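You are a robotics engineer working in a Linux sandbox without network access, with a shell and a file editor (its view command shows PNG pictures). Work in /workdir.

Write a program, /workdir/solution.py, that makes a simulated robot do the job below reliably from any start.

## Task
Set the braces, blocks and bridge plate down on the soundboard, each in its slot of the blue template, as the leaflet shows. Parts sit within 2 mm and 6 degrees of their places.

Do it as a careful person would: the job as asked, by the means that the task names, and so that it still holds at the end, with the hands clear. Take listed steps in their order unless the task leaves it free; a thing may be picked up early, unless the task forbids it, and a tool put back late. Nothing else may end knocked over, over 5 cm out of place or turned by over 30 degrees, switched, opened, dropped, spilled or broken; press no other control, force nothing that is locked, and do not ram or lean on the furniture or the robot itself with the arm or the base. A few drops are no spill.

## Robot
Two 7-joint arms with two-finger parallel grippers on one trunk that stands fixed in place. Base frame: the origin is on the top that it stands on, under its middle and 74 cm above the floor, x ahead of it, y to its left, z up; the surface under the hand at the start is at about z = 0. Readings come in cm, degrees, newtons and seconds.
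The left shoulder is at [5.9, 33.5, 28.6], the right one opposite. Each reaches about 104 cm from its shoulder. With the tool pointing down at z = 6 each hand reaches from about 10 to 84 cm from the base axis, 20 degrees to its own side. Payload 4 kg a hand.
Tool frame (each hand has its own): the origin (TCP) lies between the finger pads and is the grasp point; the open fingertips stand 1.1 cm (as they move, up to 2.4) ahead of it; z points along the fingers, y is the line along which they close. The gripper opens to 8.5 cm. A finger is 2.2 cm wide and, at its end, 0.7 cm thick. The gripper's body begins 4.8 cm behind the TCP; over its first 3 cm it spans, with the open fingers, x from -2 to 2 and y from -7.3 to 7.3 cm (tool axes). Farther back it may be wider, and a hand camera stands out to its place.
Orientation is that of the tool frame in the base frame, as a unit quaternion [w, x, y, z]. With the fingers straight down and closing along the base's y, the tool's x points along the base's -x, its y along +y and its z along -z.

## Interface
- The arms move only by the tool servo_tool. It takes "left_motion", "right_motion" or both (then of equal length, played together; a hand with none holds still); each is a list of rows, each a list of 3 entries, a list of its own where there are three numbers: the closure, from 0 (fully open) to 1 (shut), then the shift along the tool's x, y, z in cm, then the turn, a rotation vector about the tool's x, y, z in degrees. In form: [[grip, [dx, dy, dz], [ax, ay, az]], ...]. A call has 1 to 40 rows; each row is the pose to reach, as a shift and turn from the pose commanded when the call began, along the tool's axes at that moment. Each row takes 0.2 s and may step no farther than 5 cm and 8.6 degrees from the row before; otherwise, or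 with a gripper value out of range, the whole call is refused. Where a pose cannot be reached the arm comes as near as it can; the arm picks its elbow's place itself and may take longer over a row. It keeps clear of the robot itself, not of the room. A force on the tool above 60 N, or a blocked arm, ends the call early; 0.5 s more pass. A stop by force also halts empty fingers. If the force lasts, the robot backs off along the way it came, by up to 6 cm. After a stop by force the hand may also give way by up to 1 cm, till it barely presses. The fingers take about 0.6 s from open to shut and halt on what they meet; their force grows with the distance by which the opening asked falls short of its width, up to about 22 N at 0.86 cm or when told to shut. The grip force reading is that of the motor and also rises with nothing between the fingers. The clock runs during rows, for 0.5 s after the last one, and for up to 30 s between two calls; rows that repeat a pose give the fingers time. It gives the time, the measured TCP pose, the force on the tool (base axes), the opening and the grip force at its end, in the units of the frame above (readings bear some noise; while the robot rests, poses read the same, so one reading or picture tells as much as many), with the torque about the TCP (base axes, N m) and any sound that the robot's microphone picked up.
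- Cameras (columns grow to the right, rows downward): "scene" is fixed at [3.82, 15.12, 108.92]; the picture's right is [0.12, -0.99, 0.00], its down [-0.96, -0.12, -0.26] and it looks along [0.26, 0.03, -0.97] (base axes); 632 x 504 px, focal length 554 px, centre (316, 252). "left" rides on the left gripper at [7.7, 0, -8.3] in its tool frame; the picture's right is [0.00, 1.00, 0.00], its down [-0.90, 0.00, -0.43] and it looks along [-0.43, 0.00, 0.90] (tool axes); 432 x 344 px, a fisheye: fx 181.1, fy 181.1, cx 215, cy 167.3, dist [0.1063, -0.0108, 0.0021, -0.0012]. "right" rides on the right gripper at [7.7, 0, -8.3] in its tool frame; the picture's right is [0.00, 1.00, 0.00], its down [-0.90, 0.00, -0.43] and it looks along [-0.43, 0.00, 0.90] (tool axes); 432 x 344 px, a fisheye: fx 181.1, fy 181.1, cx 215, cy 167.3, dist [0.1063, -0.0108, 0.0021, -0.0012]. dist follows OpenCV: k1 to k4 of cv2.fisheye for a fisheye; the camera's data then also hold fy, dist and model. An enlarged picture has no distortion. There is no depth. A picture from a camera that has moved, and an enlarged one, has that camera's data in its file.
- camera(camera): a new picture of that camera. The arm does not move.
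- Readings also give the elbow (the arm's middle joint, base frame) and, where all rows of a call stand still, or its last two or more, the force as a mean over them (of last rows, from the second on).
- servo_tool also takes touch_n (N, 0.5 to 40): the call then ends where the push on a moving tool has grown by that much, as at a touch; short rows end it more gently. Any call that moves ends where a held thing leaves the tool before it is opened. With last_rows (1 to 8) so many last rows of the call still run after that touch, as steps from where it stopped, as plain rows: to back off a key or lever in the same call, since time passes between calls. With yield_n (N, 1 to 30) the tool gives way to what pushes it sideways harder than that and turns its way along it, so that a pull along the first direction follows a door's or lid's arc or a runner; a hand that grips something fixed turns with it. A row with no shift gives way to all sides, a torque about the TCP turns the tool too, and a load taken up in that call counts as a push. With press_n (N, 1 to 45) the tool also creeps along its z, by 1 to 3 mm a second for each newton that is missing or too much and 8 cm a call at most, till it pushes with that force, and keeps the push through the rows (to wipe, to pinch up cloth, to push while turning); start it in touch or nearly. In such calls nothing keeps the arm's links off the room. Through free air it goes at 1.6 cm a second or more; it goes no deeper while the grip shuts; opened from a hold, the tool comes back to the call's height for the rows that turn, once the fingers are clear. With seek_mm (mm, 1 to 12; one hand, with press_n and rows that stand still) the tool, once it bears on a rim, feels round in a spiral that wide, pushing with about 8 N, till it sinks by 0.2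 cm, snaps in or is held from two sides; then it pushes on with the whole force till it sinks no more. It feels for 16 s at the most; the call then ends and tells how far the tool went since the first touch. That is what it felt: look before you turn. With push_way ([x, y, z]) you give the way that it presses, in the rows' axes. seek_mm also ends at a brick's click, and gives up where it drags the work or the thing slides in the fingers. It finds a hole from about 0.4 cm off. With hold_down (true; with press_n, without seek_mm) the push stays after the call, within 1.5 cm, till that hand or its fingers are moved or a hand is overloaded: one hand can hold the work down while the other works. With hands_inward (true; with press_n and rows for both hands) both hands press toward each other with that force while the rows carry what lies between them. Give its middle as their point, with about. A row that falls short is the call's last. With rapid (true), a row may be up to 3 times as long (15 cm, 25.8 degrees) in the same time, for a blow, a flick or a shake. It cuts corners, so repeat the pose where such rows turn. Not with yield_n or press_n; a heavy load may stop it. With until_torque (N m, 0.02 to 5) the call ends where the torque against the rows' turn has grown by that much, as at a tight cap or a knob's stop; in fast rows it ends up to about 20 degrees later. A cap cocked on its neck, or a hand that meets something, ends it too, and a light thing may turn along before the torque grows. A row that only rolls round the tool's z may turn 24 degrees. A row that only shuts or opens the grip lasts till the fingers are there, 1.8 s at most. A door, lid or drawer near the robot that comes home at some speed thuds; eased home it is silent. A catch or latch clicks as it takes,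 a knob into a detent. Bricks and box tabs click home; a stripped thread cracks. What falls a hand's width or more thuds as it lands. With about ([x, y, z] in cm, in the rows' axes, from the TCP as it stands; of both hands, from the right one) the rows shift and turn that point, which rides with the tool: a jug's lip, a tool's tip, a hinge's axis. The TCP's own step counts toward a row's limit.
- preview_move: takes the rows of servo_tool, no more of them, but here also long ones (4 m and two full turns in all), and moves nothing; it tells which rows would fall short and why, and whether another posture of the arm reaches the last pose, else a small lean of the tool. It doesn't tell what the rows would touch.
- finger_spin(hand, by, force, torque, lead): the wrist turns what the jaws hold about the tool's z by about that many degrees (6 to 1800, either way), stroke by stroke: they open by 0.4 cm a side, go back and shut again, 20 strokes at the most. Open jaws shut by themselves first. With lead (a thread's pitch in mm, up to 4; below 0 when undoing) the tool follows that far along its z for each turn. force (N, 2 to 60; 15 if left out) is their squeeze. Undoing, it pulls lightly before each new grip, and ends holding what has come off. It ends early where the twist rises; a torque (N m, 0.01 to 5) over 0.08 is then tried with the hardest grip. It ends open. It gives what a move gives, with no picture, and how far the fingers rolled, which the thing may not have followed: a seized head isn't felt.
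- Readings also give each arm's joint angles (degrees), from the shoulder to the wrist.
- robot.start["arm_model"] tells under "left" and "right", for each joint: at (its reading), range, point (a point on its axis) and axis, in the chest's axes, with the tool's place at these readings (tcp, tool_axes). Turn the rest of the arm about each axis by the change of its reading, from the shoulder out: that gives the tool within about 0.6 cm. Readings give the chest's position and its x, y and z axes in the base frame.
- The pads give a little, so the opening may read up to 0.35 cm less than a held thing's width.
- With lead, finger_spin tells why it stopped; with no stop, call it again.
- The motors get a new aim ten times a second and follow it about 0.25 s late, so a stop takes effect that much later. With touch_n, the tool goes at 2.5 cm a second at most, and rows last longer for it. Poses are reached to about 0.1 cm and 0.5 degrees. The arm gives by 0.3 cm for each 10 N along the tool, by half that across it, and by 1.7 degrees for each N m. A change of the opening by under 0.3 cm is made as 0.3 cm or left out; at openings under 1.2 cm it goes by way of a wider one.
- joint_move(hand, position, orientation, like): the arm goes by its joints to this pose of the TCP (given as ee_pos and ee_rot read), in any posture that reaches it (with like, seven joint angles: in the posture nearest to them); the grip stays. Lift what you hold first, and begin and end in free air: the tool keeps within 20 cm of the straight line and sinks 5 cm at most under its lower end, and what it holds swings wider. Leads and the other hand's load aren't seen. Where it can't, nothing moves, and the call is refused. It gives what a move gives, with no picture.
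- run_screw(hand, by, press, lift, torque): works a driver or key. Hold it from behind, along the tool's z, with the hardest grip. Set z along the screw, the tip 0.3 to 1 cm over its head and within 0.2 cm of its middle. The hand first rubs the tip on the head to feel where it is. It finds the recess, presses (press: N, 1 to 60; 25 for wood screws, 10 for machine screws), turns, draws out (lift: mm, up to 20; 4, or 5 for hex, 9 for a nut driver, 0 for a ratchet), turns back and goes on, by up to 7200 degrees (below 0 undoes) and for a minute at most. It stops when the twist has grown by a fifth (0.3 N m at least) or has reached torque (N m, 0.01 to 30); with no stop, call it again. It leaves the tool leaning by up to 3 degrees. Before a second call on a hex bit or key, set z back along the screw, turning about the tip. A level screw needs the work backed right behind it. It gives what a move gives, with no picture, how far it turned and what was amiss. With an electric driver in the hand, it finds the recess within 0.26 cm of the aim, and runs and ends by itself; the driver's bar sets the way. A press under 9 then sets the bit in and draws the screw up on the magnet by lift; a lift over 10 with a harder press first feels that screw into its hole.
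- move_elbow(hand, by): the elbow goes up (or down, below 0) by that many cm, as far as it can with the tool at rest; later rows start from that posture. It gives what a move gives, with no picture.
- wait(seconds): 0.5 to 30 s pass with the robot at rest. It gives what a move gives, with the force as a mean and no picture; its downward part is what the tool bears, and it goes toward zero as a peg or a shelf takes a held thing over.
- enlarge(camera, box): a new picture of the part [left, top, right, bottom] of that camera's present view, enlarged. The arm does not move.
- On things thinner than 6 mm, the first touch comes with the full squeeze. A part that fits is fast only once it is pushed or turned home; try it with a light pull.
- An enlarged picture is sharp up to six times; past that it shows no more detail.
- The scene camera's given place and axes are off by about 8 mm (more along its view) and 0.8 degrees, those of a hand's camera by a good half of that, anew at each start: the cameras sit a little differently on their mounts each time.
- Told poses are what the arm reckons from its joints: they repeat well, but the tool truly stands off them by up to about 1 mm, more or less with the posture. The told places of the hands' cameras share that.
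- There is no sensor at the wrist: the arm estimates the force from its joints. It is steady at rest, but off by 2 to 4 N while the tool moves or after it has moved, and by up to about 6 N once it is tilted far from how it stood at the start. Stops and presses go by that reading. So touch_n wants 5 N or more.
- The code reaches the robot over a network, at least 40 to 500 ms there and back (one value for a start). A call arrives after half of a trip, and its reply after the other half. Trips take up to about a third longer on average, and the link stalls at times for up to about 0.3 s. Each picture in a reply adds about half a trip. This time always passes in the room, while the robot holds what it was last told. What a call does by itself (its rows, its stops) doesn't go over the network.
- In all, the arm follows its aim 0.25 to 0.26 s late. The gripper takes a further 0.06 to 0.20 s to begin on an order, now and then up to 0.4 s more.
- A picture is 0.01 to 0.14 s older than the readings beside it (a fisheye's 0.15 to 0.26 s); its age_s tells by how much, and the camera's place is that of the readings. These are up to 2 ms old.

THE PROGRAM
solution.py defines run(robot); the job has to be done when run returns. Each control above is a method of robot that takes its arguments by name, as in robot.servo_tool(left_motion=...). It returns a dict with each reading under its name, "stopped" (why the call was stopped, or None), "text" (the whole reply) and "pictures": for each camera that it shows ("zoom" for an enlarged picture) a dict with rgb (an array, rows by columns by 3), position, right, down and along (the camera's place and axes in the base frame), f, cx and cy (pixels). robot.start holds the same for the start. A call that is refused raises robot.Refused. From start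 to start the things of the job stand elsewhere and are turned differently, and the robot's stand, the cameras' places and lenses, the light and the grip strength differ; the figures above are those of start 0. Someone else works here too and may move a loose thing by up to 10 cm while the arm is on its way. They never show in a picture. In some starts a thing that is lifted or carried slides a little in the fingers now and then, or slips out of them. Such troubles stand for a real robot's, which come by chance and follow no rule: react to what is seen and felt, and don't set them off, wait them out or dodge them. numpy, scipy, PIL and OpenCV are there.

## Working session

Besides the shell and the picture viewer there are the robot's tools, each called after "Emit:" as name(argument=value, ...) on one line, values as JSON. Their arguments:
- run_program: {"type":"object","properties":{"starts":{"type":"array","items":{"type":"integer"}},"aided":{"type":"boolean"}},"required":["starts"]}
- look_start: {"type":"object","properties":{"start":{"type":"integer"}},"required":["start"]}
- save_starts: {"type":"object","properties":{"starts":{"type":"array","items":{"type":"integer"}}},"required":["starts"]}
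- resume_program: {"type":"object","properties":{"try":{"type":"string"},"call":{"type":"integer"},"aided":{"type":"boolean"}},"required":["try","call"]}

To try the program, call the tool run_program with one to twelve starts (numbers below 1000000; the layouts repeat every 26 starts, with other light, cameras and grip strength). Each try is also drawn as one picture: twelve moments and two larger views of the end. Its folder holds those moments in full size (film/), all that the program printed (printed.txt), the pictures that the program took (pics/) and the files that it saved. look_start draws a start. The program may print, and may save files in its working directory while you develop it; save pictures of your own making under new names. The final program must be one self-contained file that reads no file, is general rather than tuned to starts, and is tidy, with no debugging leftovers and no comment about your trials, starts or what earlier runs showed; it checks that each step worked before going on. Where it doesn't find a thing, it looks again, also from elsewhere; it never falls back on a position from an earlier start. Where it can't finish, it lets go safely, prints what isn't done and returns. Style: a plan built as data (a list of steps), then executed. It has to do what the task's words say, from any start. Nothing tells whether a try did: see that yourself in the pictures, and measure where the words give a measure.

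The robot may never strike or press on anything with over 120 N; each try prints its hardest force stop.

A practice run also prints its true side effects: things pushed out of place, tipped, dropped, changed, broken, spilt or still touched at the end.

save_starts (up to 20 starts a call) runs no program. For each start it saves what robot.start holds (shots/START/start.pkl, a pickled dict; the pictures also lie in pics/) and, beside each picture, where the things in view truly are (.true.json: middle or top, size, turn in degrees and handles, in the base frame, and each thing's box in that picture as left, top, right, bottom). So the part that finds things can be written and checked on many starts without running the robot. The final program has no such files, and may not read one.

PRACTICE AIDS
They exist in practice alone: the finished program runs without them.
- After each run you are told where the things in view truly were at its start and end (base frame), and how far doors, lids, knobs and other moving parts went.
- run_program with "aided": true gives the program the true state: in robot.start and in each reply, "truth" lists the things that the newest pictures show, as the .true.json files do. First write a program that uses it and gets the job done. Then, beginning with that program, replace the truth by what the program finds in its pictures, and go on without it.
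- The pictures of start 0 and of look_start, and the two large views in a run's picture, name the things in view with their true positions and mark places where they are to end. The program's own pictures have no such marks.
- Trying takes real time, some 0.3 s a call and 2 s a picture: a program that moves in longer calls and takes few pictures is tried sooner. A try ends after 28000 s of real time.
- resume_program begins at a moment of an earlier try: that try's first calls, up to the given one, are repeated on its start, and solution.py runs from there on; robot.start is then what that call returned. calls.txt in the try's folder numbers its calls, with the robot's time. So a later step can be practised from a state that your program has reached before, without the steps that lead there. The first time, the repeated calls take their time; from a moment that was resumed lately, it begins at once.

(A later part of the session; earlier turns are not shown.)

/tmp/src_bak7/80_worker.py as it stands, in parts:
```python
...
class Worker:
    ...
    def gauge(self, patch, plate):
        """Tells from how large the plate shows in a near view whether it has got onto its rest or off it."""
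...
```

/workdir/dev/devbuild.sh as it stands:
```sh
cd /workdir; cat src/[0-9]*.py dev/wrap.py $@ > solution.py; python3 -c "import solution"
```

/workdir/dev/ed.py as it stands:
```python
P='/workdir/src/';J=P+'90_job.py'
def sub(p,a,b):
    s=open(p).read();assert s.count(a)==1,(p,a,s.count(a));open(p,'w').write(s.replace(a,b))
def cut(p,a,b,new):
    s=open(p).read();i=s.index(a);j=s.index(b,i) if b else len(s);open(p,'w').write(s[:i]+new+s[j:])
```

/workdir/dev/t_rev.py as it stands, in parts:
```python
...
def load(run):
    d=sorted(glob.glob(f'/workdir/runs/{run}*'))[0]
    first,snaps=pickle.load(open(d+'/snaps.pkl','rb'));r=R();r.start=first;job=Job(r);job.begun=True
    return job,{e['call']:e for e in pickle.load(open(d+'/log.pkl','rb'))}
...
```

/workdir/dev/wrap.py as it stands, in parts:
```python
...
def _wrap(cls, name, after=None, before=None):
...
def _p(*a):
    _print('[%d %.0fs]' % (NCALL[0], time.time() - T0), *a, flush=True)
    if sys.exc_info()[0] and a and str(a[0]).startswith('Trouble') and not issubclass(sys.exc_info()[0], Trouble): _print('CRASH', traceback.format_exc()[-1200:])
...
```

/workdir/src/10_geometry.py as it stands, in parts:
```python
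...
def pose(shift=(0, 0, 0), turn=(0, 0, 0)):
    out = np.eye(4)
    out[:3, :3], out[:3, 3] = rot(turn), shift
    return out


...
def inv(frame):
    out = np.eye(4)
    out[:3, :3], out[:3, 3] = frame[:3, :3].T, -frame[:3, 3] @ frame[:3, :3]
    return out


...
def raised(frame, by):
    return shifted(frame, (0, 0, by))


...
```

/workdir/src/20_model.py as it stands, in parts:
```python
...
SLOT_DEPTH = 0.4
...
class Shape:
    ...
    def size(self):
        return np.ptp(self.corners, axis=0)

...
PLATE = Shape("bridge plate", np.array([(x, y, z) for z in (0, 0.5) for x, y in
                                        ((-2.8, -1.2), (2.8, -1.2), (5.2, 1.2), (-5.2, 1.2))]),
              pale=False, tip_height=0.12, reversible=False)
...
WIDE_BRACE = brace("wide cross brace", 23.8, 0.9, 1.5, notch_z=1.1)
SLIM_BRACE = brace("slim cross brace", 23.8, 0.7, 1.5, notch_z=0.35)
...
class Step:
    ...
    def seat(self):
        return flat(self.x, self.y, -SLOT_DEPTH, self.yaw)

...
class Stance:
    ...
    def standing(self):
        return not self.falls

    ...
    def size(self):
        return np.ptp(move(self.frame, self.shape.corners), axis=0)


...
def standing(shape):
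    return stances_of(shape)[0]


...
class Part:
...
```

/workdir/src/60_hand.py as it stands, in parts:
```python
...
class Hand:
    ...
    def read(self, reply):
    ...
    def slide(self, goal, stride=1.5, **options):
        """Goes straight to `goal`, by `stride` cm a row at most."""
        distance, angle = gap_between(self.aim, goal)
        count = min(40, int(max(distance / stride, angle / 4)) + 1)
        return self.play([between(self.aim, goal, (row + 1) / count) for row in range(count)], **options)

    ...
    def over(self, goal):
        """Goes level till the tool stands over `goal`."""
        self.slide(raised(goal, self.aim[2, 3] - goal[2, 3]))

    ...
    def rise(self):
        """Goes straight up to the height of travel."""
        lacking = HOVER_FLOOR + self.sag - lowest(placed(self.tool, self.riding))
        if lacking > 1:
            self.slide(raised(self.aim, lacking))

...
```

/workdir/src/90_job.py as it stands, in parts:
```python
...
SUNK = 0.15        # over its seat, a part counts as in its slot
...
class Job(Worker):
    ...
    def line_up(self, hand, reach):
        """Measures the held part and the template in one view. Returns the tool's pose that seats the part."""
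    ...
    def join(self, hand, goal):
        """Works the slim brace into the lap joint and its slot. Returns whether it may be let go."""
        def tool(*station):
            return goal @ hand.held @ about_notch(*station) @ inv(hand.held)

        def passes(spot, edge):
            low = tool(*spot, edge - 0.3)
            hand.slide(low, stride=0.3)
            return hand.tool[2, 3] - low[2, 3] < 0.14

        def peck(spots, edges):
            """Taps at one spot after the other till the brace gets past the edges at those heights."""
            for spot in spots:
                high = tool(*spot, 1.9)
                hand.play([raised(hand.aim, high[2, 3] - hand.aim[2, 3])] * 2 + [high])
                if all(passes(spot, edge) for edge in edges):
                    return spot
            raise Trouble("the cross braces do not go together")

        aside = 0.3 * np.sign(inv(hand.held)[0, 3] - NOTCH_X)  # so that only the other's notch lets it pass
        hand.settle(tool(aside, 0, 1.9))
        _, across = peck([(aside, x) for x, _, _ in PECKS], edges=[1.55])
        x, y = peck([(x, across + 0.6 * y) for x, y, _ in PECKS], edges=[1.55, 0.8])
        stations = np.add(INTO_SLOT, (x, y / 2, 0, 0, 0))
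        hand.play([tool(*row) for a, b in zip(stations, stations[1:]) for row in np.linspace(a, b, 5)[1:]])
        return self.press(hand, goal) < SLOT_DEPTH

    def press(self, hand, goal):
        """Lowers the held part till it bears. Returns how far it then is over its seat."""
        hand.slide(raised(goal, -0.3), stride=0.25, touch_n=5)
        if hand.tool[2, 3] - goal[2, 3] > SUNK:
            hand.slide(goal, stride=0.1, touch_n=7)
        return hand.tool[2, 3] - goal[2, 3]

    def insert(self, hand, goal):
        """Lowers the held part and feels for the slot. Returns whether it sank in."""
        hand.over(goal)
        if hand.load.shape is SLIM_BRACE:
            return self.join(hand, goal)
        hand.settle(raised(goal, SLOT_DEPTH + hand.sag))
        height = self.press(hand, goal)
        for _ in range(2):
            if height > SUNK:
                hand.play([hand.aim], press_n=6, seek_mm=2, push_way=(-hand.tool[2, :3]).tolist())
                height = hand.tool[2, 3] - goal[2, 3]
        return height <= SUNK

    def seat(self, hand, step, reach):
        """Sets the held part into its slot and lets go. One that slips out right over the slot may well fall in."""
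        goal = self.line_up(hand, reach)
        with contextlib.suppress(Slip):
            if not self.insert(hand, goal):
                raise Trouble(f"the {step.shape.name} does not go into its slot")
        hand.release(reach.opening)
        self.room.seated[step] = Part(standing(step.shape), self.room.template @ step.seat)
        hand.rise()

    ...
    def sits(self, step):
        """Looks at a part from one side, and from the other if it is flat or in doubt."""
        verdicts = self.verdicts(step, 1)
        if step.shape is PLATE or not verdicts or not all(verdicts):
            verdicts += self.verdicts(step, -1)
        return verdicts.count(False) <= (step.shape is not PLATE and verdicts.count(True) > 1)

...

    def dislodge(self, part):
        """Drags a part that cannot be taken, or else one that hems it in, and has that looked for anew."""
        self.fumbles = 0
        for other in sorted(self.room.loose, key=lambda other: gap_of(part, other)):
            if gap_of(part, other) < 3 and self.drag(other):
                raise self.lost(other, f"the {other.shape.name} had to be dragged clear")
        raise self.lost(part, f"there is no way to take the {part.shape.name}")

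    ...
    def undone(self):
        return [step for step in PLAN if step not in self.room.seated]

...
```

```bash
cd /workdir; cat src/50_room*; cat dev/t_plan.py; cat dev/tsum.sh dev/l.sh; cat /tmp/x8.py
```

```text
# ---------------------------------------------------------------- what stands in the way

LEAFLET_LEAN = 0.45  # cm backward for each cm of height
TRAVEL_FLOOR = 6.0   # with the margin of a route, over the tallest part
TRAVEL_ROOF = 92     # nothing is known of the room above
HOVER_FLOOR = TRAVEL_FLOOR + 1.5
TABLE_GRID = floor_grid(1.0)
JOINT_SWEEP = np.array((1, 1, 0.8, 0.8, 0.5, 0.5, 0.2))  # how much each joint moves the arm about


class Walls:
    """The walls and the leaflet, taken to stand where the wood of the table is seen to end."""

    def __init__(self, views, template):
        grid = floor_grid(0.5)
        seen = np.any([is_wood(view.colours(view.project(grid))) for view in views], axis=0)
        _, labels = cv2.connectedComponents(cv2.morphologyEx(seen.astype(np.uint8), cv2.MORPH_OPEN, None))
        by_board = np.linalg.norm(grid - template[:3, 3], axis=2) < 18
        table = labels == np.argmax(np.bincount(labels[by_board], minlength=2)[1:]) + 1
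        askew = wrap(heading(template[:2, 0]), 90)
        self.sides = [self.side(grid[table], flat(0, 0, 0, askew + way)) for way in (0, 90, -90)]
        ends = np.where(table, grid[..., 0], -99).max(axis=0)
        ends = cv2.morphologyEx(ends[None], cv2.MORPH_CLOSE, np.ones((1, 5)))[0]
        inside = (ends > template[0, 3] + 10) & (grid[0, :, 1] < self.sides[1][1] - 6)
        self.leaflet = np.c_[ends, grid[0, :, 1]][inside][::2]

    @staticmethod
    def side(points, frame):
        """The line along the frame's x that the wood reaches over 12 cm at least: normal and offset."""
        ahead, aside, _ = local(frame, points).T
        strips = np.round(aside)
        return frame[:3, 0], sorted(ahead[strips == strip].max() for strip in np.unique(strips))[-12]

    def gaps(self, spheres):
        x, y, z, radius = spheres.T
        gaps = np.min([offset - spheres[:, :3] @ normal for normal, offset in self.sides], axis=0) - radius
        near = x + radius + 3 > self.leaflet[:, 0].min() + LEAFLET_LEAN * z
        ahead = self.leaflet[:, 0] + (LEAFLET_LEAN * z - x)[near, None]
        apart = np.hypot(np.maximum(ahead, 0) / np.hypot(1, LEAFLET_LEAN), self.leaflet[:, 1] - y[near, None])
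        gaps[near] = np.minimum(gaps[near], apart.min(axis=1) - radius[near])
        return gaps


def gaps_to_box(spheres, foot, size):
    """How far each sphere is from a box, given by the middle of its underside."""
    beyond = abs(local(foot, spheres[:, :3]) - (0, 0, size[2] / 2)) - np.divide(size, 2)
    return np.linalg.norm(np.maximum(beyond, 0), axis=1) + np.minimum(beyond.max(axis=1), 0) - spheres[:, 3]


def gaps_to_spheres(spheres, others):
    return (cdist(spheres[:, :3], others[:, :3]) - others[:, 3]).min(axis=1) - spheres[:, 3]


class Room:
    """All that is known to stand about. Its gaps are what is left over a safety margin."""

    def __init__(self, hands, template, walls):
        self.hands, self.template, self.walls = hands, template, walls
        self.fixed = np.vstack([CAMERA_POST] + [hand.chain.column for hand in hands])
        self.loose, self.seated, self.chance = [], {}, np.random.default_rng(0)
        self.rests = None  # the plate's rest, in a list, once the plate has been seen
        self.votes = np.zeros(TABLE_GRID.shape[:2], int)  # for and against each spot being bare
        self.bare = self.votes > 0

    @property
    def parts(self):
        return self.loose + list(self.seated.values())

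    def other(self, hand):
        return self.hands[hand is self.hands[0]]

    def boxes(self, skip=None):
        return ([(part.foot, part.stance.size) for part in self.parts if part is not skip]
                + [(foot, REST_SIZE) for foot in self.rests or []])

    def rest_corners(self, larger=0.2):
        return [move(foot, cuboid(*np.add(REST_SIZE, larger))) for foot in self.rests or []]

    def hiding(self, pale, *but):
        """The corners of the parts that may hide pale or dark wood: the plate is too flat to hide a brace."""
        return [part.corners for part in self.parts if part not in but and not (pale and part.shape is PLATE)]

    def on_board(self, points):
        return BOARD.under(local(self.template, points))

    def is_blocked(self, step):
        corners = move(self.template @ step.seat, step.shape.corners)
        return gaps_to_spheres(as_spheres(corners), self.fixed).min() < -0.2

    def in_bounds(self, point):
        """Whether a place is worth a look: inside the walls, and near the board or on the table beyond its tail."""
        x, y, _ = local(self.template, point)
        return -70 < x < 33 and abs(y) < 42 and self.walls.gaps(as_spheres(point))[0] > 0

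    def rested(self, part):
        """The part, let down onto whatever is under it."""
        level = flat(*part.foot[:2, 3], 0, heading(part.foot[:2, 0]))
        if part.shape is PLATE and self.rests is None and not self.on_board(part.middle):
            return replace(part, foot=raised(level, REST_SIZE[2]))
        runs = np.linspace(-1, 1, 41) * (part.stance.size[0] / 2 - 0.3)
        points = move(level, np.outer(runs, (1, 0, 0)))
        spots = local(self.template, points)
        tops = np.max([area.top * area.under(spots) for area in LAYERS], axis=0)
        for foot, size in self.boxes():
            under = (abs(local(foot, points)[:, :2]) < np.divide(size[:2], 2)).all(axis=1)
            tops[under] = np.maximum(tops[under], foot[2, 3] + size[2])
        slopes = np.linspace(-0.5, 0.5, 201)
        lifts = (tops - np.outer(slopes, runs)).max(axis=1)
        best = np.argmin(lifts + 0.01 * abs(slopes))
        return replace(part, foot=raised(level, lifts[best]) @ pose(turn=(0, -heading((1, slopes[best])), 0)))

    def gap_to_furniture(self, spheres):
        return min(self.walls.gaps(spheres).min() - 0.8, gaps_to_spheres(spheres, self.fixed).min() - 0.5)

    def gap_to_parts(self, spheres, skip=None):
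        return min((gaps_to_box(spheres, *box).min() for box in self.boxes(skip)), default=np.inf)

    def gap_to_boxes(self, spheres, skip=None):
        """To the parts and the board."""
        spots = local(self.template, spheres[:, :3])
        gaps = [np.hypot(area.distance(spots), np.maximum(spheres[:, 2] - area.top, 0)) - spheres[:, 3]
                for area in LAYERS]
        return min(np.min(gaps), self.gap_to_parts(spheres, skip))

    def gap_to_things(self, spheres, skip=None):
        """To the parts, the board and the table."""
        low = spheres[spheres[:, 2] - spheres[:, 3] < 9]
        return min(self.gap_to_boxes(low, skip), lowest(low)) - 0.08 if len(low) else 3.0

    def without(self, *parts):
        room = copy.copy(self)
        room.loose = [other for other in self.loose if other not in parts]
        return room

    def vote(self, votes):
        """Keeps the map of table that is bare all round. It ends with the board's neck: other work may lie beyond."""
        self.votes += votes
        ours = local(self.template, TABLE_GRID)[..., 0] < BOARD_CORNERS[:, 0].max()
        bare = np.uint8((self.votes > 0) & ours & ~self.on_board(TABLE_GRID))
        self.bare = cv2.erode(bare, None, iterations=2, borderValue=0) > 0

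    def bare_spots(self):
        return TABLE_GRID[::3, ::3][self.bare[::3, ::3]]

    def is_bare(self, spheres):
        cells = (spheres[:, :2] - TABLE_GRID[0, 0, :2]).round().astype(int).clip(0, np.subtract(self.bare.shape, 1))
        return self.bare[tuple(cells.T)].all()

    def gap_in_travel(self, hand, postures, riding, other_at=None):
        spheres = hand.chain.body(postures, riding).reshape(-1, 4)
        other = self.other(hand)
        other = other.chain.body(other.parking if other_at is None else other_at,
                                 HAND_ROUGHLY if other.load is None else other.riding)[0]
        return min(self.gap_to_furniture(spheres), gaps_to_spheres(spheres, other).min() - 2,
                   lowest(spheres) - hand.sag - TRAVEL_FLOOR, TRAVEL_ROOF - spheres[:, 2].max())

    def route(self, hand, start, goal, *setting):
        """The postures by which the arm gets from `start` to `goal` in straight joint moves; or None.

        Where the straight move is not free, two random trees grow toward each other.
        """
        needed = min(1.0, self.gap_in_travel(hand, [start, goal], *setting)) - 0.25

        def free(a, b):
            postures = np.linspace(a, b, int(abs(a - b).max() / 2.5) + 2)[::-1]
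            if hand.refused and cdist(postures[:-1], hand.refused).min() < 6:
                return False
            return all(self.gap_in_travel(hand, postures[first::4], *setting) > needed for first in (0, 2, 1, 3)
                       if first < len(postures))

        def grow(ways, aim):
            """Adds steps toward `aim` to a tree. Returns the way there, if it gets there."""
            way = ways[np.argmin(np.linalg.norm(([way[-1] for way in ways] - aim) * JOINT_SWEEP, axis=1))]
            for stop in np.linspace(way[-1], aim, int(np.linalg.norm((way[-1] - aim) * JOINT_SWEEP) / 12) + 2)[1:]:
                if not free(way[-1], stop):
                    return None
                way = way + [stop]
                ways.append(way)
            return way

        if free(start, goal):
            return [goal]
        if not free(goal, goal):
            return None
        trees, chance = ([[start]], [[goal]]), self.chance
        for attempt in range(1500):
            own, other = trees[attempt % 2], trees[1 - attempt % 2]
            near = chance.choice([own[chance.integers(len(own))][-1], start + chance.random() * (goal - start)])
            count = len(own)
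            grow(own, np.clip(near + chance.normal(0, min(10 + attempt / 5, 35), 7), *hand.chain.handy_range))
            joined = grow(other, own[-1][-1]) if len(own) > count else None
            if joined:
                way = (own[-1] + joined[-2::-1])[::-1 if attempt % 2 else 1]
                stops, index = [], 0
                while index < len(way) - 1:
                    index = next(ahead for ahead in range(len(way) - 1, index, -1)
                                 if ahead == index + 1 or free(way[index], way[ahead]))
                    stops.append(way[index])
                return stops
        return None
exec(open('/workdir/dev/offline.py').read())
import os,multiprocessing as mp
cv2.setNumThreads(1)
def one(s):
    j=make(s);room=j.room;t0=time.time();out=[]
    for step in PLAN:
        t=time.time()
        if not any(p.shape is step.shape for p in room.loose): room.seated[step]=Part(standing(step.shape),room.template@step.seat);continue
        for n in range(4):
            tr=next((tr for tr in j.transfers(step) if tr.is_free(room) and room.route(tr.hand,tr.hand.parking,tr.pick.angles,hand_shape(2.0))),None)
            if tr is None: out.append(f'NONE {PLAN.index(step)} {step.shape.name} {time.time()-t:.0f}s');room.loose.remove(j.candidates(step)[0]);break
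            room.loose.remove(tr.pick.part);j1=max(abs(tr.pick.angles[0]),abs(tr.put.angles[0]));odd=f' J1={j1:.0f}'*int(j1>115)
            if tr.to_slot:
                if tr.grasp.cost>8 or time.time()-t>15 or odd: out.append(f'{PLAN.index(step)}{tr.hand.name[0]} c{tr.grasp.cost:.0f}{odd} {time.time()-t:.0f}s')
                break
            room.loose.append(tr.put.part)
            if odd or tr.grasp.cost>5 or time.time()-t>15: out.append(f'stage{PLAN.index(step)}{tr.hand.name[0]} {tr.pick.part.middle[:2]} c{tr.grasp.cost:.0f}{odd} {time.time()-t:.0f}s')
        room.seated[step]=Part(standing(step.shape),room.template@step.seat)
    return s,'%.0fs'%(time.time()-t0),' | '.join(out)
for r in mp.Pool(2).imap(one,list(map(int,sys.argv[1:])) or range(26)): print(*r,flush=True)
cd /workdir; for d in runs/$1*; do echo "== $(basename $d) $(grep -E 'Not done|All parts|CRASH' $d/printed.txt | cut -c1-60)"; grep -E "Trouble|BENCH" $d/printed.txt | sed -E 's/^\[([0-9]+) [0-9]+s\] (Trouble: )?(the )?/\1 /; s/ out of the fingers//; s/ cross brace//; s/does not look as it did/LOOK/; s/is not where it was/MOVED/; s/there is no room for the fingers at the/NOROOM/; s/BENCH DROP ([a-z ]*).*/DROP \1/; s/short brace/sb/; s/ tone bar/-t/; s/had to be dragged clear/DRAG/; s/does not go into its slot/NOGO/; s/ block//; s/\.$//' | awk '/DROP/{d=1;print;next} /slipped/&&d{d=0;next} {print}' | cut -c1-48 | tr '\n' '|'; echo; done
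# long log: dev/l.sh RUN from to [width]
awk -v a=$2 -v b=$3 '{c=substr($1,2)+0} c>=a&&c<=b' /workdir/runs/$1/printed.txt | grep -v "^ *$\|template \[\|template None" | sed 's/servo_tool//; s/STOP stopped in row//; s/; the commanded pose.*//; s/np\.//g; s/: the force on the tool changed.*//' | cut -c1-${4:-130}
def _tr(hand, tag=''):
    r = hand.robot.r.camera(camera='scene'); T = [t for t in r['truth'] if 'cross' in t['name']]
    if len(T) < 2: T = [t for t in hand.robot.r.camera(camera=hand.name)['truth'] if 'cross' in t['name']]
    _p(tag, _e(GOAL[0], hand.tool) if GOAL else '', np.array(hand.robot.last['left_force']), [(t['name'][:4], t['centre'], t['tilt'], t['foot_top_z']) for t in T])
GOAL = []
def _run(robot):
    first, snaps = pickle.load(open('/workdir/runs/043_start108/snaps.pkl', 'rb'))
    sn = [s for s in snaps.values() if s['step'] == 8][0]; now = robot.start
    robot.start = first; job = Job(robot)
    for h in job.hands: h.read(now)
    _restore(job, sn); room = job.room
    for h in job.hands: h.aim = h.tool
    hand = job.hands[0]; step = PLAN[8]
    part = [p for p in room.loose if p.shape.size[0] > 20][0]; room.loose.remove(part)
    g = min(grasps_of(standing(SLIM_BRACE))[:4], key=lambda g: gap_between(room.template @ step.seat @ g.holding, hand.tool)[1] + g.cost)
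    hand.load, hand.held, hand.span, hand.asked = Part(standing(SLIM_BRACE), part.foot, True), inv(g.holding), hand.opening, 0
    reach = plan_reach(room, hand, Part(standing(SLIM_BRACE), room.template @ step.seat), g.holding, g.width)
    _p('nominal', move(hand.tool @ hand.held, (0, 0, 0.75))); _tr(hand)
    EXPERIMENT(job, hand, step, reach)
def EXPERIMENT(job, hand, step, reach):
    goal = job.line_up(hand, reach); GOAL.append(goal)
    play0 = Hand.play
    def play(self, poses, **o):
        if len(poses) > 30:
            for k in range(0, len(poses), 4): r = play0(self, poses[k:k + 4], **o); _tr(self, 'st%d' % (k // 4 + 1))
            return r
        r = play0(self, poses, **o); _tr(self); return r
    Hand.play = play
    job.insert(hand, goal)
```

```bash
cd /workdir; cp -r src /tmp/src_bak11; cat > /tmp/e1.py <<'EOF'
exec(open('/workdir/dev/ed.py').read())
sub(J,'''        return self.press(hand, goal) < SLOT_DEPTH
''','''        return self.press(hand, tool(*stations[-1])) < SLOT_DEPTH
''')
sub(J,'''    def insert(self, hand, goal):''','''    def gauge(self, hand, goal):
        """Touches the held part down beside its seat. Returns how far it has slid down in the fingers."""
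        beside = (0, 0.3, SLOT_DEPTH) if hand.load.shape is not SLIM_BRACE else (0.9, 0.6, WIDE_BRACE.size[2])
        goal = goal @ hand.held @ pose(beside) @ inv(hand.held)
        hand.over(goal)
        hand.slide(raised(goal, hand.sag))
        slid = self.press(hand, goal)
        hand.slide(raised(hand.aim, 0.4))
        return slid

    def insert(self, hand, goal):''')
sub(J,'''        goal = self.line_up(hand, reach)
        with contextlib''','''        held, goal = hand.held, self.line_up(hand, reach)
        if step.shape is not PLATE and (slid := self.gauge(hand, goal)) > SUNK:
            hand.held = inv(hand.tool) @ raised(hand.tool @ held, -slid)
            hand.rise()
            goal = self.line_up(hand, reach)
        with contextlib''')
sub(J,'''    def dislodge(self, part):
        """Drags a part that cannot be taken, or else one that hems it in, and has that looked for anew."""
        self.fumbles = 0
''','''    def sits_after_all(self, part):
        """Whether a part that was taken for loose shows in a slot of its own. It then counts as seated."""
        room = self.room
        for step in self.undone():
            seated = Part(standing(step.shape), room.template @ step.seat)
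            if part.shape is step.shape and np.linalg.norm((part.middle - seated.middle)[:2]) < 0.6:
                room.loose.remove(part)
                room.seated[step] = seated
                if self.sits(step):
                    return True
                del room.seated[step]
                room.loose.append(part)
        return False

    def dislodge(self, part):
        """Drags a part that cannot be taken, or else one that hems it in, and has that looked for anew."""
        self.fumbles = 0
        if self.sits_after_all(part):
            return
''')
EOF
python3 /tmp/e1.py; cat >> dev/wrap.py <<'EOF'
_wrap(Job, 'gauge', lambda r, s, h, g: _p('   gauge %.1f' % (10 * r)))
_wrap(Job, 'sits_after_all', lambda r, s, p: _p('   after all', r))
EOF
sh dev/devbuild.sh; grep -n "def fit_held" -A45 src/45_parts* src/40_vision* | cut -d- -f3- | head -70
```

```text
src/45_parts.py:278:def fit_held(view, frame, shape):
    """The pose of a part that the fingers hold by its sides, as it shows against the blue; or None."""
    def slipped(x):
        return frame @ flat(x[0], x[1], 0, x[2])

    def errors(x):
        return edges.errors(slipped(x), view.eye)

    x = np.zeros(3)
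    for reach in (0.6, 0.35, 0.2):
        edges = trace(view, slipped(x), *silhouette(view, slipped(x), shape.corners), reach, blueness, wood_on_blue)
        if len(edges.points) < 4:
            return None
        x = robust_fit(errors, x, (0.5, 0.05, 0.5), reach / 7)
    beyond_end = np.sign(local(frame, view.eye[:3, 3])[0]) * (shape.size[0] / 2 + 0.4)
    end_in_view = view.holds(view.project(move(frame, (beyond_end, 0, 0.5))))
    fitting, on_end = abs(errors(x)) < 0.04, abs(errors(x + (1, 0, 0)) - errors(x)) > 0.25
    found = fitting.mean() > 0.5 and abs(x[0]) < 0.45 and (not end_in_view or (fitting & on_end).sum() > 1)
    return slipped(x) if found else None


def ground_behind(eye, points):
    """Where the lines of sight through the points meet the template; all in its frame."""
    return eye + (points - eye) * (eye[2] / (eye[2] - points[:, 2:]))


def shows_seated(view, template, step, others):
    """Whether a view from the side shows the part's outline where it belongs; None if it cannot tell."""
    seat, eye = template @ step.seat, local(template, view.eye[:3, 3])
    points, ways = silhouette(view, seat, np.vstack([local(step.seat, step.rim), step.shape.corners[4:]]))
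    chosen = view.spared(grown(view.hidden, 6), move(seat, points))
    upper, apart = points[:, 2] > SLOT_DEPTH + 0.05, view.spared(grown(view.cover(others), 6), move(seat, points))
    if step.shape is PLATE:
        chosen &= apart
        tolerance, share, colours = 0.07, 0.8, (blueness, dark_on_blue)
    elif step.shape.pale:
        behind = ground_behind(eye, move(step.seat, points))
        chosen &= upper & apart & BLUE.under(behind) & BLUE.under(behind + 0.45 * unit((behind - eye) * (1, 1, 0)))
        tolerance, share, colours = 0.09, 0.65, (blueness, wood_on_blue)
    else:
        chosen &= upper & (abs(ways[:, 0]) > 0.7)
        tolerance, share, colours = 0.11, 0.65, (greenness, block_on_anything)
    if chosen.sum() < 8:
        return None
    miss = abs(trace(view, seat, points[chosen], ways[chosen], 0.25, *colours).errors(seat, view.eye))
    return (miss < tolerance + 0.5 * view.grain(seat[:3, 3])).sum() > share * chosen.sum()
```

```bash
cd /workdir; timeout 560 python3 dev/t_plan.py 2>&1 | cut -c1-220
```

```text
0 25s stage7l [54.9 50.4] c10 14s | stage10l [ 7.1 46.7] c13 J1=151 9s
1 14s stage8l [48.  38.9] c6 6s | stage13l [ 6.7 24.5] c7 6s
2 6s 3l c4 J1=128 0s | stage5l [10.9 72.8] c5 4s | 8l c3 J1=127 0s
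3 15s 
4 1s 
5 2s 
6 3s 2l c2 J1=119 0s
7 6s stage10l [31.9 40. ] c9 5s
8 18s stage5r [15.7 41.1] c6 8s
9 12s stage6l [10.2  1.7] c6 5s
10 6s 
11 2s 
12 4s 
13 12s stage7l [17.2 40.1] c12 11s
14 2s 
15 12s 
16 2s 
17 4s 
18 3s 
19 13s stage6l [40.1  8.6] c6 4s
20 7s stage10l [22.8 40.5] c11 5s
21 12s stage9l [34.8 51.2] c7 10s
22 7s stage12r [17.  39.9] c6 6s
23 18s stage9r [31.5 50.8] c10 10s | stage13l [12.3 48.8] c8 7s
24 3s 
25 1s 
```

Emit:
run_program(starts=[108,105,112,113], aided=true)

```text
start 108: the program ran to its end; ended at 1164 s after 796 calls; force stops 0; side effects: none; picture: runs/046_start108/film.png
truly, at the start (base frame, cm): wide cross brace middle [37.6, 67.4, 0.8], turned 5.0 degrees; slim cross brace middle [41.7, 63.1, 0.8], turned 0.0 degrees; transverse bar middle [54.6, 77.0, 0.9], turned -176.0 degrees; long tone bar middle [36.6, 60.6, 0.7], turned 0.0 degrees; short tone bar middle [11.8, 47.6, 0.7], turned 167.0 degrees; short brace middle [18.9, 79.5, 0.7], turned 43.0 degrees; short brace middle [19.1, 71.2, 0.7], turned 156.0 degrees; short brace middle [53.3, 68.4, 0.7], turned -126.0 degrees; short brace middle [28.8, 55.4, 0.7], turned -45.0 degrees; short brace middle [21.2, 66.4, 0.7], turned -115.0 degrees; short brace middle [35.0, 80.1, 0.7], turned 123.0 degrees; neck block middle [12.7, 67.2, 2.5], turned 171.0 degrees; tail block middle [36.0, 51.7, 2.5], turned -70.0 degrees; bridge plate middle [38.3, 72.4, 1.1], turned -89.0 degrees; bar magnet middle [37.4, -1.4, 1.8], turned -90.0 degrees; base plate middle [43.9, -1.4, 2.2], turned -90.0 degrees
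truly, at the end (base frame, cm): wide cross brace middle [34.1, 30.4, 2.2], turned -45.0 degrees; slim cross brace middle [37.2, 30.4, 2.2], turned -135.0 degrees; transverse bar middle [35.7, 17.9, 2.3], turned 0.0 degrees; long tone bar middle [36.2, 38.6, 2.2], turned 11.0 degrees; short tone bar middle [34.4, 41.3, 2.2], turned -168.0 degrees; short brace middle [29.8, 30.8, 2.1], turned -135.0 degrees; short brace middle [44.4, 33.5, 2.1], turned 135.0 degrees; short brace middle [26.9, 33.5, 2.1], turned -135.0 degrees; short brace middle [39.9, 20.7, 2.1], turned -90.0 degrees; short brace middle [31.6, 20.8, 2.1], turned 90.0 degrees; short brace middle [41.7, 30.8, 2.1], turned 136.0 degrees; neck block middle [35.7, 14.7, 4.0], turned 90.0 degrees; tail block middle [35.7, 44.6, 4.0], turned -90.0 degrees; bridge plate middle [35.7, 34.2, 1.7], turned -90.0 degrees

start 105: the program ran to its end; ended at 1065 s after 709 calls; force stops 0; side effects: none; picture: runs/046_start105/film.png
truly, at the start (base frame, cm): wide cross brace middle [45.8, 25.9, 0.8], turned 4.0 degrees; slim cross brace middle [48.0, 38.9, 0.8], turned 170.0 degrees; transverse bar middle [43.2, 19.4, 0.9], turned 1.0 degrees; long tone bar middle [45.8, 15.9, 0.7], turned -1.0 degrees; short tone bar middle [22.5, 31.7, 0.7], turned -140.0 degrees; short brace middle [46.9, 22.2, 0.7], turned 171.0 degrees; short brace middle [6.0, 17.3, 0.7], turned 147.0 degrees; short brace middle [23.8, 12.6, 0.7], turned 11.0 degrees; short brace middle [33.0, 12.2, 0.7], turned 137.0 degrees; short brace middle [43.6, 11.3, 0.7], turned 113.0 degrees; short brace middle [25.9, 22.2, 0.7], turned -137.0 degrees; neck block middle [6.7, 24.5, 2.5], turned -76.0 degrees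; tail block middle [31.5, 17.6, 2.5], turned -75.0 degrees; bridge plate middle [46.2, 30.6, 1.1], turned -92.0 degrees; leaflet middle [64.5, -1.1, 13.3], turned -90.0 degrees; cream coil middle [29.5, -38.2, 0.7], turned -90.0 degrees
truly, at the end (base frame, cm): wide cross brace middle [34.1, -9.6, 2.2], turned -45.0 degrees; slim cross brace middle [37.4, -9.6, 2.2], turned -135.0 degrees; transverse bar middle [35.7, -22.1, 2.3], turned 0.0 degrees; long tone bar middle [36.2, -1.5, 2.2], turned 11.0 degrees; short tone bar middle [34.4, 1.3, 2.2], turned -169.0 degrees; short brace middle [44.3, -6.5, 2.1], turned 135.0 degrees; short brace middle [27.0, -6.5, 2.1], turned 45.0 degrees; short brace middle [41.7, -9.2, 2.1], turned -45.0 degrees; short brace middle [31.6, -19.3, 2.1], turned 90.0 degrees; short brace middle [39.9, -19.3, 2.1], turned 90.0 degrees; short brace middle [29.7, -9.1, 2.1], turned -135.0 degrees; neck block middle [35.7, -25.3, 4.0], turned -90.0 degrees; tail block middle [35.7, 4.6, 4.0], turned -90.0 degrees; bridge plate middle [35.8, -5.8, 1.7], turned -90.0 degrees

start 112: the program ran to its end; ended at 1130 s after 707 calls; force stops 0; side effects: none; picture: runs/046_start112/film.png
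truly, at the start (base frame, cm): wide cross brace middle [41.4, 37.2, 0.8], turned -2.0 degrees; slim cross brace middle [39.7, 33.1, 0.8], turned 0.0 degrees; transverse bar middle [33.7, 27.8, 0.9], turned 14.0 degrees; long tone bar middle [5.0, 13.6, 0.7], turned -85.0 degrees; short tone bar middle [32.6, 49.1, 0.7], turned -178.0 degrees; short brace middle [45.1, 47.2, 0.7], turned -25.0 degrees; short brace middle [30.3, 41.1, 0.7], turned 54.0 degrees; short brace middle [15.7, 41.1, 0.7], turned -139.0 degrees; short brace middle [48.8, 22.3, 0.7], turned 72.0 degrees; short brace middle [54.4, 47.7, 0.7], turned -8.0 degrees; short brace middle [19.0, 22.4, 0.7], turned 115.0 degrees; neck block middle [14.2, 7.0, 2.5], turned 85.0 degrees; tail block middle [20.7, 37.9, 2.5], turned 54.0 degrees; bridge plate middle [42.1, 41.9, 1.1], turned -85.0 degrees; plate rest middle [42.1, 41.9, 0.4], turned -85.0 degrees; leaflet middle [63.3, 2.3, 13.3], turned -86.0 degrees
truly, at the end (base frame, cm): wide cross brace middle [34.1, 0.4, 2.2], turned -45.0 degrees; slim cross brace middle [37.3, 0.4, 2.2], turned -135.0 degrees; transverse bar middle [35.8, -12.1, 2.3], turned 0.0 degrees; long tone bar middle [36.2, 8.5, 2.2], turned 11.0 degrees; short tone bar middle [34.4, 11.3, 2.2], turned 12.0 degrees; short brace middle [44.4, 3.6, 2.1], turned -45.0 degrees; short brace middle [41.7, 0.8, 2.1], turned -45.0 degrees; short brace middle [29.8, 0.9, 2.1], turned 45.0 degrees; short brace middle [39.9, -9.2, 2.1], turned 90.0 degrees; short brace middle [27.0, 3.6, 2.1], turned -135.0 degrees; short brace middle [31.5, -9.2, 2.1], turned 90.0 degrees; neck block middle [35.7, -15.3, 4.0], turned 89.0 degrees; tail block middle [35.7, 14.7, 4.0], turned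 90.0 degrees; bridge plate middle [35.7, 4.2, 1.7], turned -90.0 degrees

start 113: the program ran to its end; ended at 1035 s after 697 calls; force stops 0; side effects: none; picture: runs/046_start113/film.png
truly, at the start (base frame, cm): wide cross brace middle [35.7, 27.6, 0.8], turned -3.0 degrees; slim cross brace middle [39.6, 23.7, 0.8], turned 0.0 degrees; transverse bar middle [39.4, 18.9, 0.9], turned 7.0 degrees; long tone bar middle [18.8, 16.9, 0.7], turned 7.0 degrees; short tone bar middle [32.9, 11.4, 0.7], turned -15.0 degrees; short brace middle [16.5, 12.0, 0.7], turned -153.0 degrees; short brace middle [48.5, 12.2, 0.7], turned -102.0 degrees; short brace middle [10.2, 1.7, 0.7], turned -64.0 degrees; short brace middle [41.9, 12.4, 0.7], turned -128.0 degrees; short brace middle [11.7, 23.0, 0.7], turned -70.0 degrees; short brace middle [16.7, 29.2, 0.7], turned 145.0 degrees; neck block middle [30.6, 36.1, 2.5], turned -1.0 degrees; tail block middle [24.0, 21.7, 2.5], turned -104.0 degrees; bridge plate middle [43.3, 34.0, 1.1], turned -96.0 degrees; leaflet middle [64.4, 9.2, 13.3], turned -91.0 degrees; plate rest middle [43.3, 34.0, 0.4], turned -96.0 degrees
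truly, at the end (base frame, cm): wide cross brace middle [34.1, -9.6, 2.2], turned -45.0 degrees; slim cross brace middle [37.3, -9.6, 2.2], turned -135.0 degrees; transverse bar middle [35.7, -22.1, 2.3], turned 0.0 degrees; long tone bar middle [36.1, -1.5, 2.2], turned 11.0 degrees; short tone bar middle [34.4, 1.3, 2.2], turned 12.0 degrees; short brace middle [31.5, -19.3, 2.1], turned 90.0 degrees; short brace middle [39.9, -19.3, 2.1], turned -89.0 degrees; short brace middle [44.4, -6.5, 2.1], turned -45.0 degrees; short brace middle [27.1, -6.5, 2.1], turned -135.0 degrees; short brace middle [41.7, -9.2, 2.1], turned -45.0 degrees; short brace middle [29.8, -9.2, 2.1], turned 45.0 degrees; neck block middle [35.7, -25.3, 4.0], turned -90.0 degrees; tail block middle [35.7, 4.6, 4.0], turned -90.0 degrees; bridge plate middle [35.7, -5.8, 1.7], turned -90.0 degrees
```

```bash
cd /workdir; sh dev/tsum.sh 046; for d in runs/046_start*/; do echo $d; grep -E "gauge" $d/printed.txt | awk '{printf "%s ", $NF}'; echo; grep -E "insert" $d/printed.txt | sed -E 's/.*insert (T|F).*dz (-?[0-9.]+).*/\1\2/' | tr '\n' ' '; echo; grep -c seek_mm $d/printed.txt; done
```

```text
== 046_start105 [709 432s] All parts sit in their slots.
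510 transverse bar slipped|613 neck slipped|
== 046_start108 [796 467s] All parts sit in their slots.
83 bridge plate slipped|139 bridge plate DRAG|148 bridge plate DRAG|165 fingers met something at the bridge plate|191 fingers missed the bridge plate|337 sb slipped|677 NOROOM transverse bar|
== 046_start112 [706 453s] All parts sit in their slots.
652 neck LOOK|
== 046_start113 [695 439s] All parts sit in their slots.
97 sb slipped|
runs/046_start105/
0.1 0.2 0.2 -0.1 -0.0 -0.1 -0.1 0.1 0.1 0.0 -0.0 -0.0 -0.0 
T-1.2 T-0.0 T0.2 T0.4 T-0.3 T0.3 T0.2 T-0.0 T1.5 T0.3 T-0.1 T-0.0 T0.7 T-0.0 
1
runs/046_start108/
-0.2 1.7 -0.1 -0.0 -0.3 -0.1 -0.1 -0.0 0.1 0.3 -0.1 -0.0 -0.2 
T-0.5 T-0.0 T0.0 T-0.0 T0.1 T-0.4 T-0.3 T-0.1 T0.4 T-0.0 T0.2 T-0.1 T-0.2 T-0.0 
0
runs/046_start112/
-0.6 -1.7 -1.6 -1.6 -1.9 -2.4 0.3 -0.9 -1.4 -1.4 -0.1 0.2 0.1 
T-1.9 T-0.7 T-2.0 T-1.5 T-1.6 T-2.2 T-2.6 T0.1 T-0.9 T-1.6 T-1.6 T0.1 T0.4 T0.2 
0
runs/046_start113/
0.3 0.6 -0.1 -0.3 -0.3 0.1 -0.6 -0.6 1.3 0.1 -0.1 -0.4 -0.6 
T-1.3 T0.5 T0.5 T-0.1 T0.7 T-0.4 T0.3 T-0.6 T-0.5 T1.3 T0.1 T-0.1 T-0.4 T-0.6 
1
```

```bash
cd /workdir; cat > /tmp/e2.py <<'EOF'
exec(open('/workdir/dev/ed.py').read())
sub(J,'''        if step.shape is not PLATE and (slid := self.gauge(hand, goal)) > SUNK:
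            hand.held = inv(hand.tool) @ raised(hand.tool @ held, -slid)
            hand.rise()
            goal = self.line_up(hand, reach)
''','''        slid = 0 if step.shape is PLATE else self.gauge(hand, goal)
        goal = raised(goal, slid)
        if slid > SUNK:
            hand.held = inv(hand.tool) @ raised(hand.tool @ held, -slid)
            hand.rise()
            goal = self.line_up(hand, reach)
''')
EOF
python3 /tmp/e2.py; sh dev/devbuild.sh; sh dev/l.sh 046_start108 60 200 150 | head -60
```

```text
[61 57s]    examined [31.18 61.65] 14 []
[61 57s] STEP 0 bridge plate 14
[63 58s] take bridge plate [38.44 72.57  0.8 ] 3.3 left cost 0.0 lean [0. 0.] x -0.0 open 3.8
[65 59s]    again [-1.3 -0.8  0. ] mm [ 0.    0.   -1.98] deg
[69 62s]      {'touch_n': 5}  19 (left hand)
[71 63s]    felt -0.04
[73 63s]    again [0.4 0.  0. ] mm [0.   0.   0.26] deg
[83 67s]      {}  4 (left hand): the held thing left the tool
[83 67s]    near [38.37 72.52  8.56]
[83 67s] Trouble: the bridge plate slipped out of the fingers.
[84 67s] STEP 0 bridge plate 13
[87 69s]    discovered bridge plate [38.73 74.87  0.  ] 1.4 0.85
[87 69s]    examined [44.59 73.84] 14 []
[91 80s] take short brace [34.92 80.11  0.  ] -57.2 left cost 2.0 lean [-12.   0.] x 0.1 open 2.0
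[93 81s]    again [-0.5  0.2  0. ] mm [0.   0.   0.04] deg
[97 83s]    again [-0.   0.2  0. ] mm [0.   0.   0.09] deg
[106 87s]    took w=0.61
[106 87s] set down short brace [26. 72.  0.] 0.0
[109 91s]      {'touch_n': 5}  10 (left hand)
[113 98s] take wide cross brace [37.64 67.29  0.  ] -174.6 left cost 0.0 lean [0. 0.] x -0.0 open 2.3
[115 99s]    again [ 0.6 -1.2  0. ] mm [0.   0.   0.06] deg
[119 101s]    again [ 0.3 -0.2  0. ] mm [ 0.    0.   -0.35] deg
[127 105s]    took w=0.86
[127 105s] set down wide cross brace [26. 60.  0.] 150.0
[130 108s]      {'touch_n': 5}  9 (left hand)
[132 114s]    after all False
[132 117s] rub left [38.62 74.59  3.46] [0.  1.8 0. ]
[137 123s]      {'touch_n': 5}  10 (left hand)
[139 126s]    near [38.62 74.86  0.25]
[139 126s] Trouble: the bridge plate had to be dragged clear.
[139 126s] STEP 0 bridge plate 13
[142 127s]    discovered bridge plate [38.68 74.71  0.  ] 0.5 0.88
[142 127s]    examined [38.62 74.86] 14 []
[142 132s]    after all False
[142 135s] rub left [38.68 74.45  3.46] [-6.  0.  0.]
[146 141s]      {'touch_n': 5}  11 (left hand)
[148 143s]    near [38.68 74.71  0.25]
[148 143s] Trouble: the bridge plate had to be dragged clear.
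[148 143s] STEP 0 bridge plate 13
[151 145s]    discovered bridge plate [35.89 74.13  0.  ] 1.2 0.86
[151 145s]    examined [38.68 74.71] 14 []
[153 147s] take bridge plate [35.89 74.13  0.  ] 1.2 left cost 0.8 lean [-0.  0.] x -1.5 open 3.8
[155 148s]    again [-1.1  0.2  0. ] mm [ 0.    0.   -0.79] deg
[159 151s]      {'touch_n': 5}  17 (left hand)
[161 151s]    felt -0.05
[163 152s]    again [-0.2 -0.6  0. ] mm [ 0.    0.   -0.08] deg
[165 153s]      {'touch_n': 7}  2 (left hand)
[165 153s]    near [35.75 74.1   0.25]
[165 153s] Trouble: the fingers met something at the bridge plate.
[166 154s] STEP 0 bridge plate 13
[169 156s]    discovered bridge plate [35.73 74.12  0.  ] 0.5 0.81
[169 156s]    examined [34.46 71.1 ] 14 []
[171 157s] take bridge plate [35.73 74.12  0.  ] 0.5 left cost 0.8 lean [-0.  0.] x -1.5 open 3.8
[173 158s]    again [ 0.7 -0.5  4.7] mm [-0.03 -5.43 -0.53] deg
[177 161s]      {'touch_n': 5}  20 (left hand)
[179 162s]    felt -0.28
[181 163s]    again [-0.7  0.2  0.2] mm [-0.05  0.   -0.48] deg
[190 167s]    grip missed: 0.00 for 2.40
[191 167s]    near [35.71 74.08  0.72]
[191 167s] Trouble: the fingers missed the bridge plate.
```

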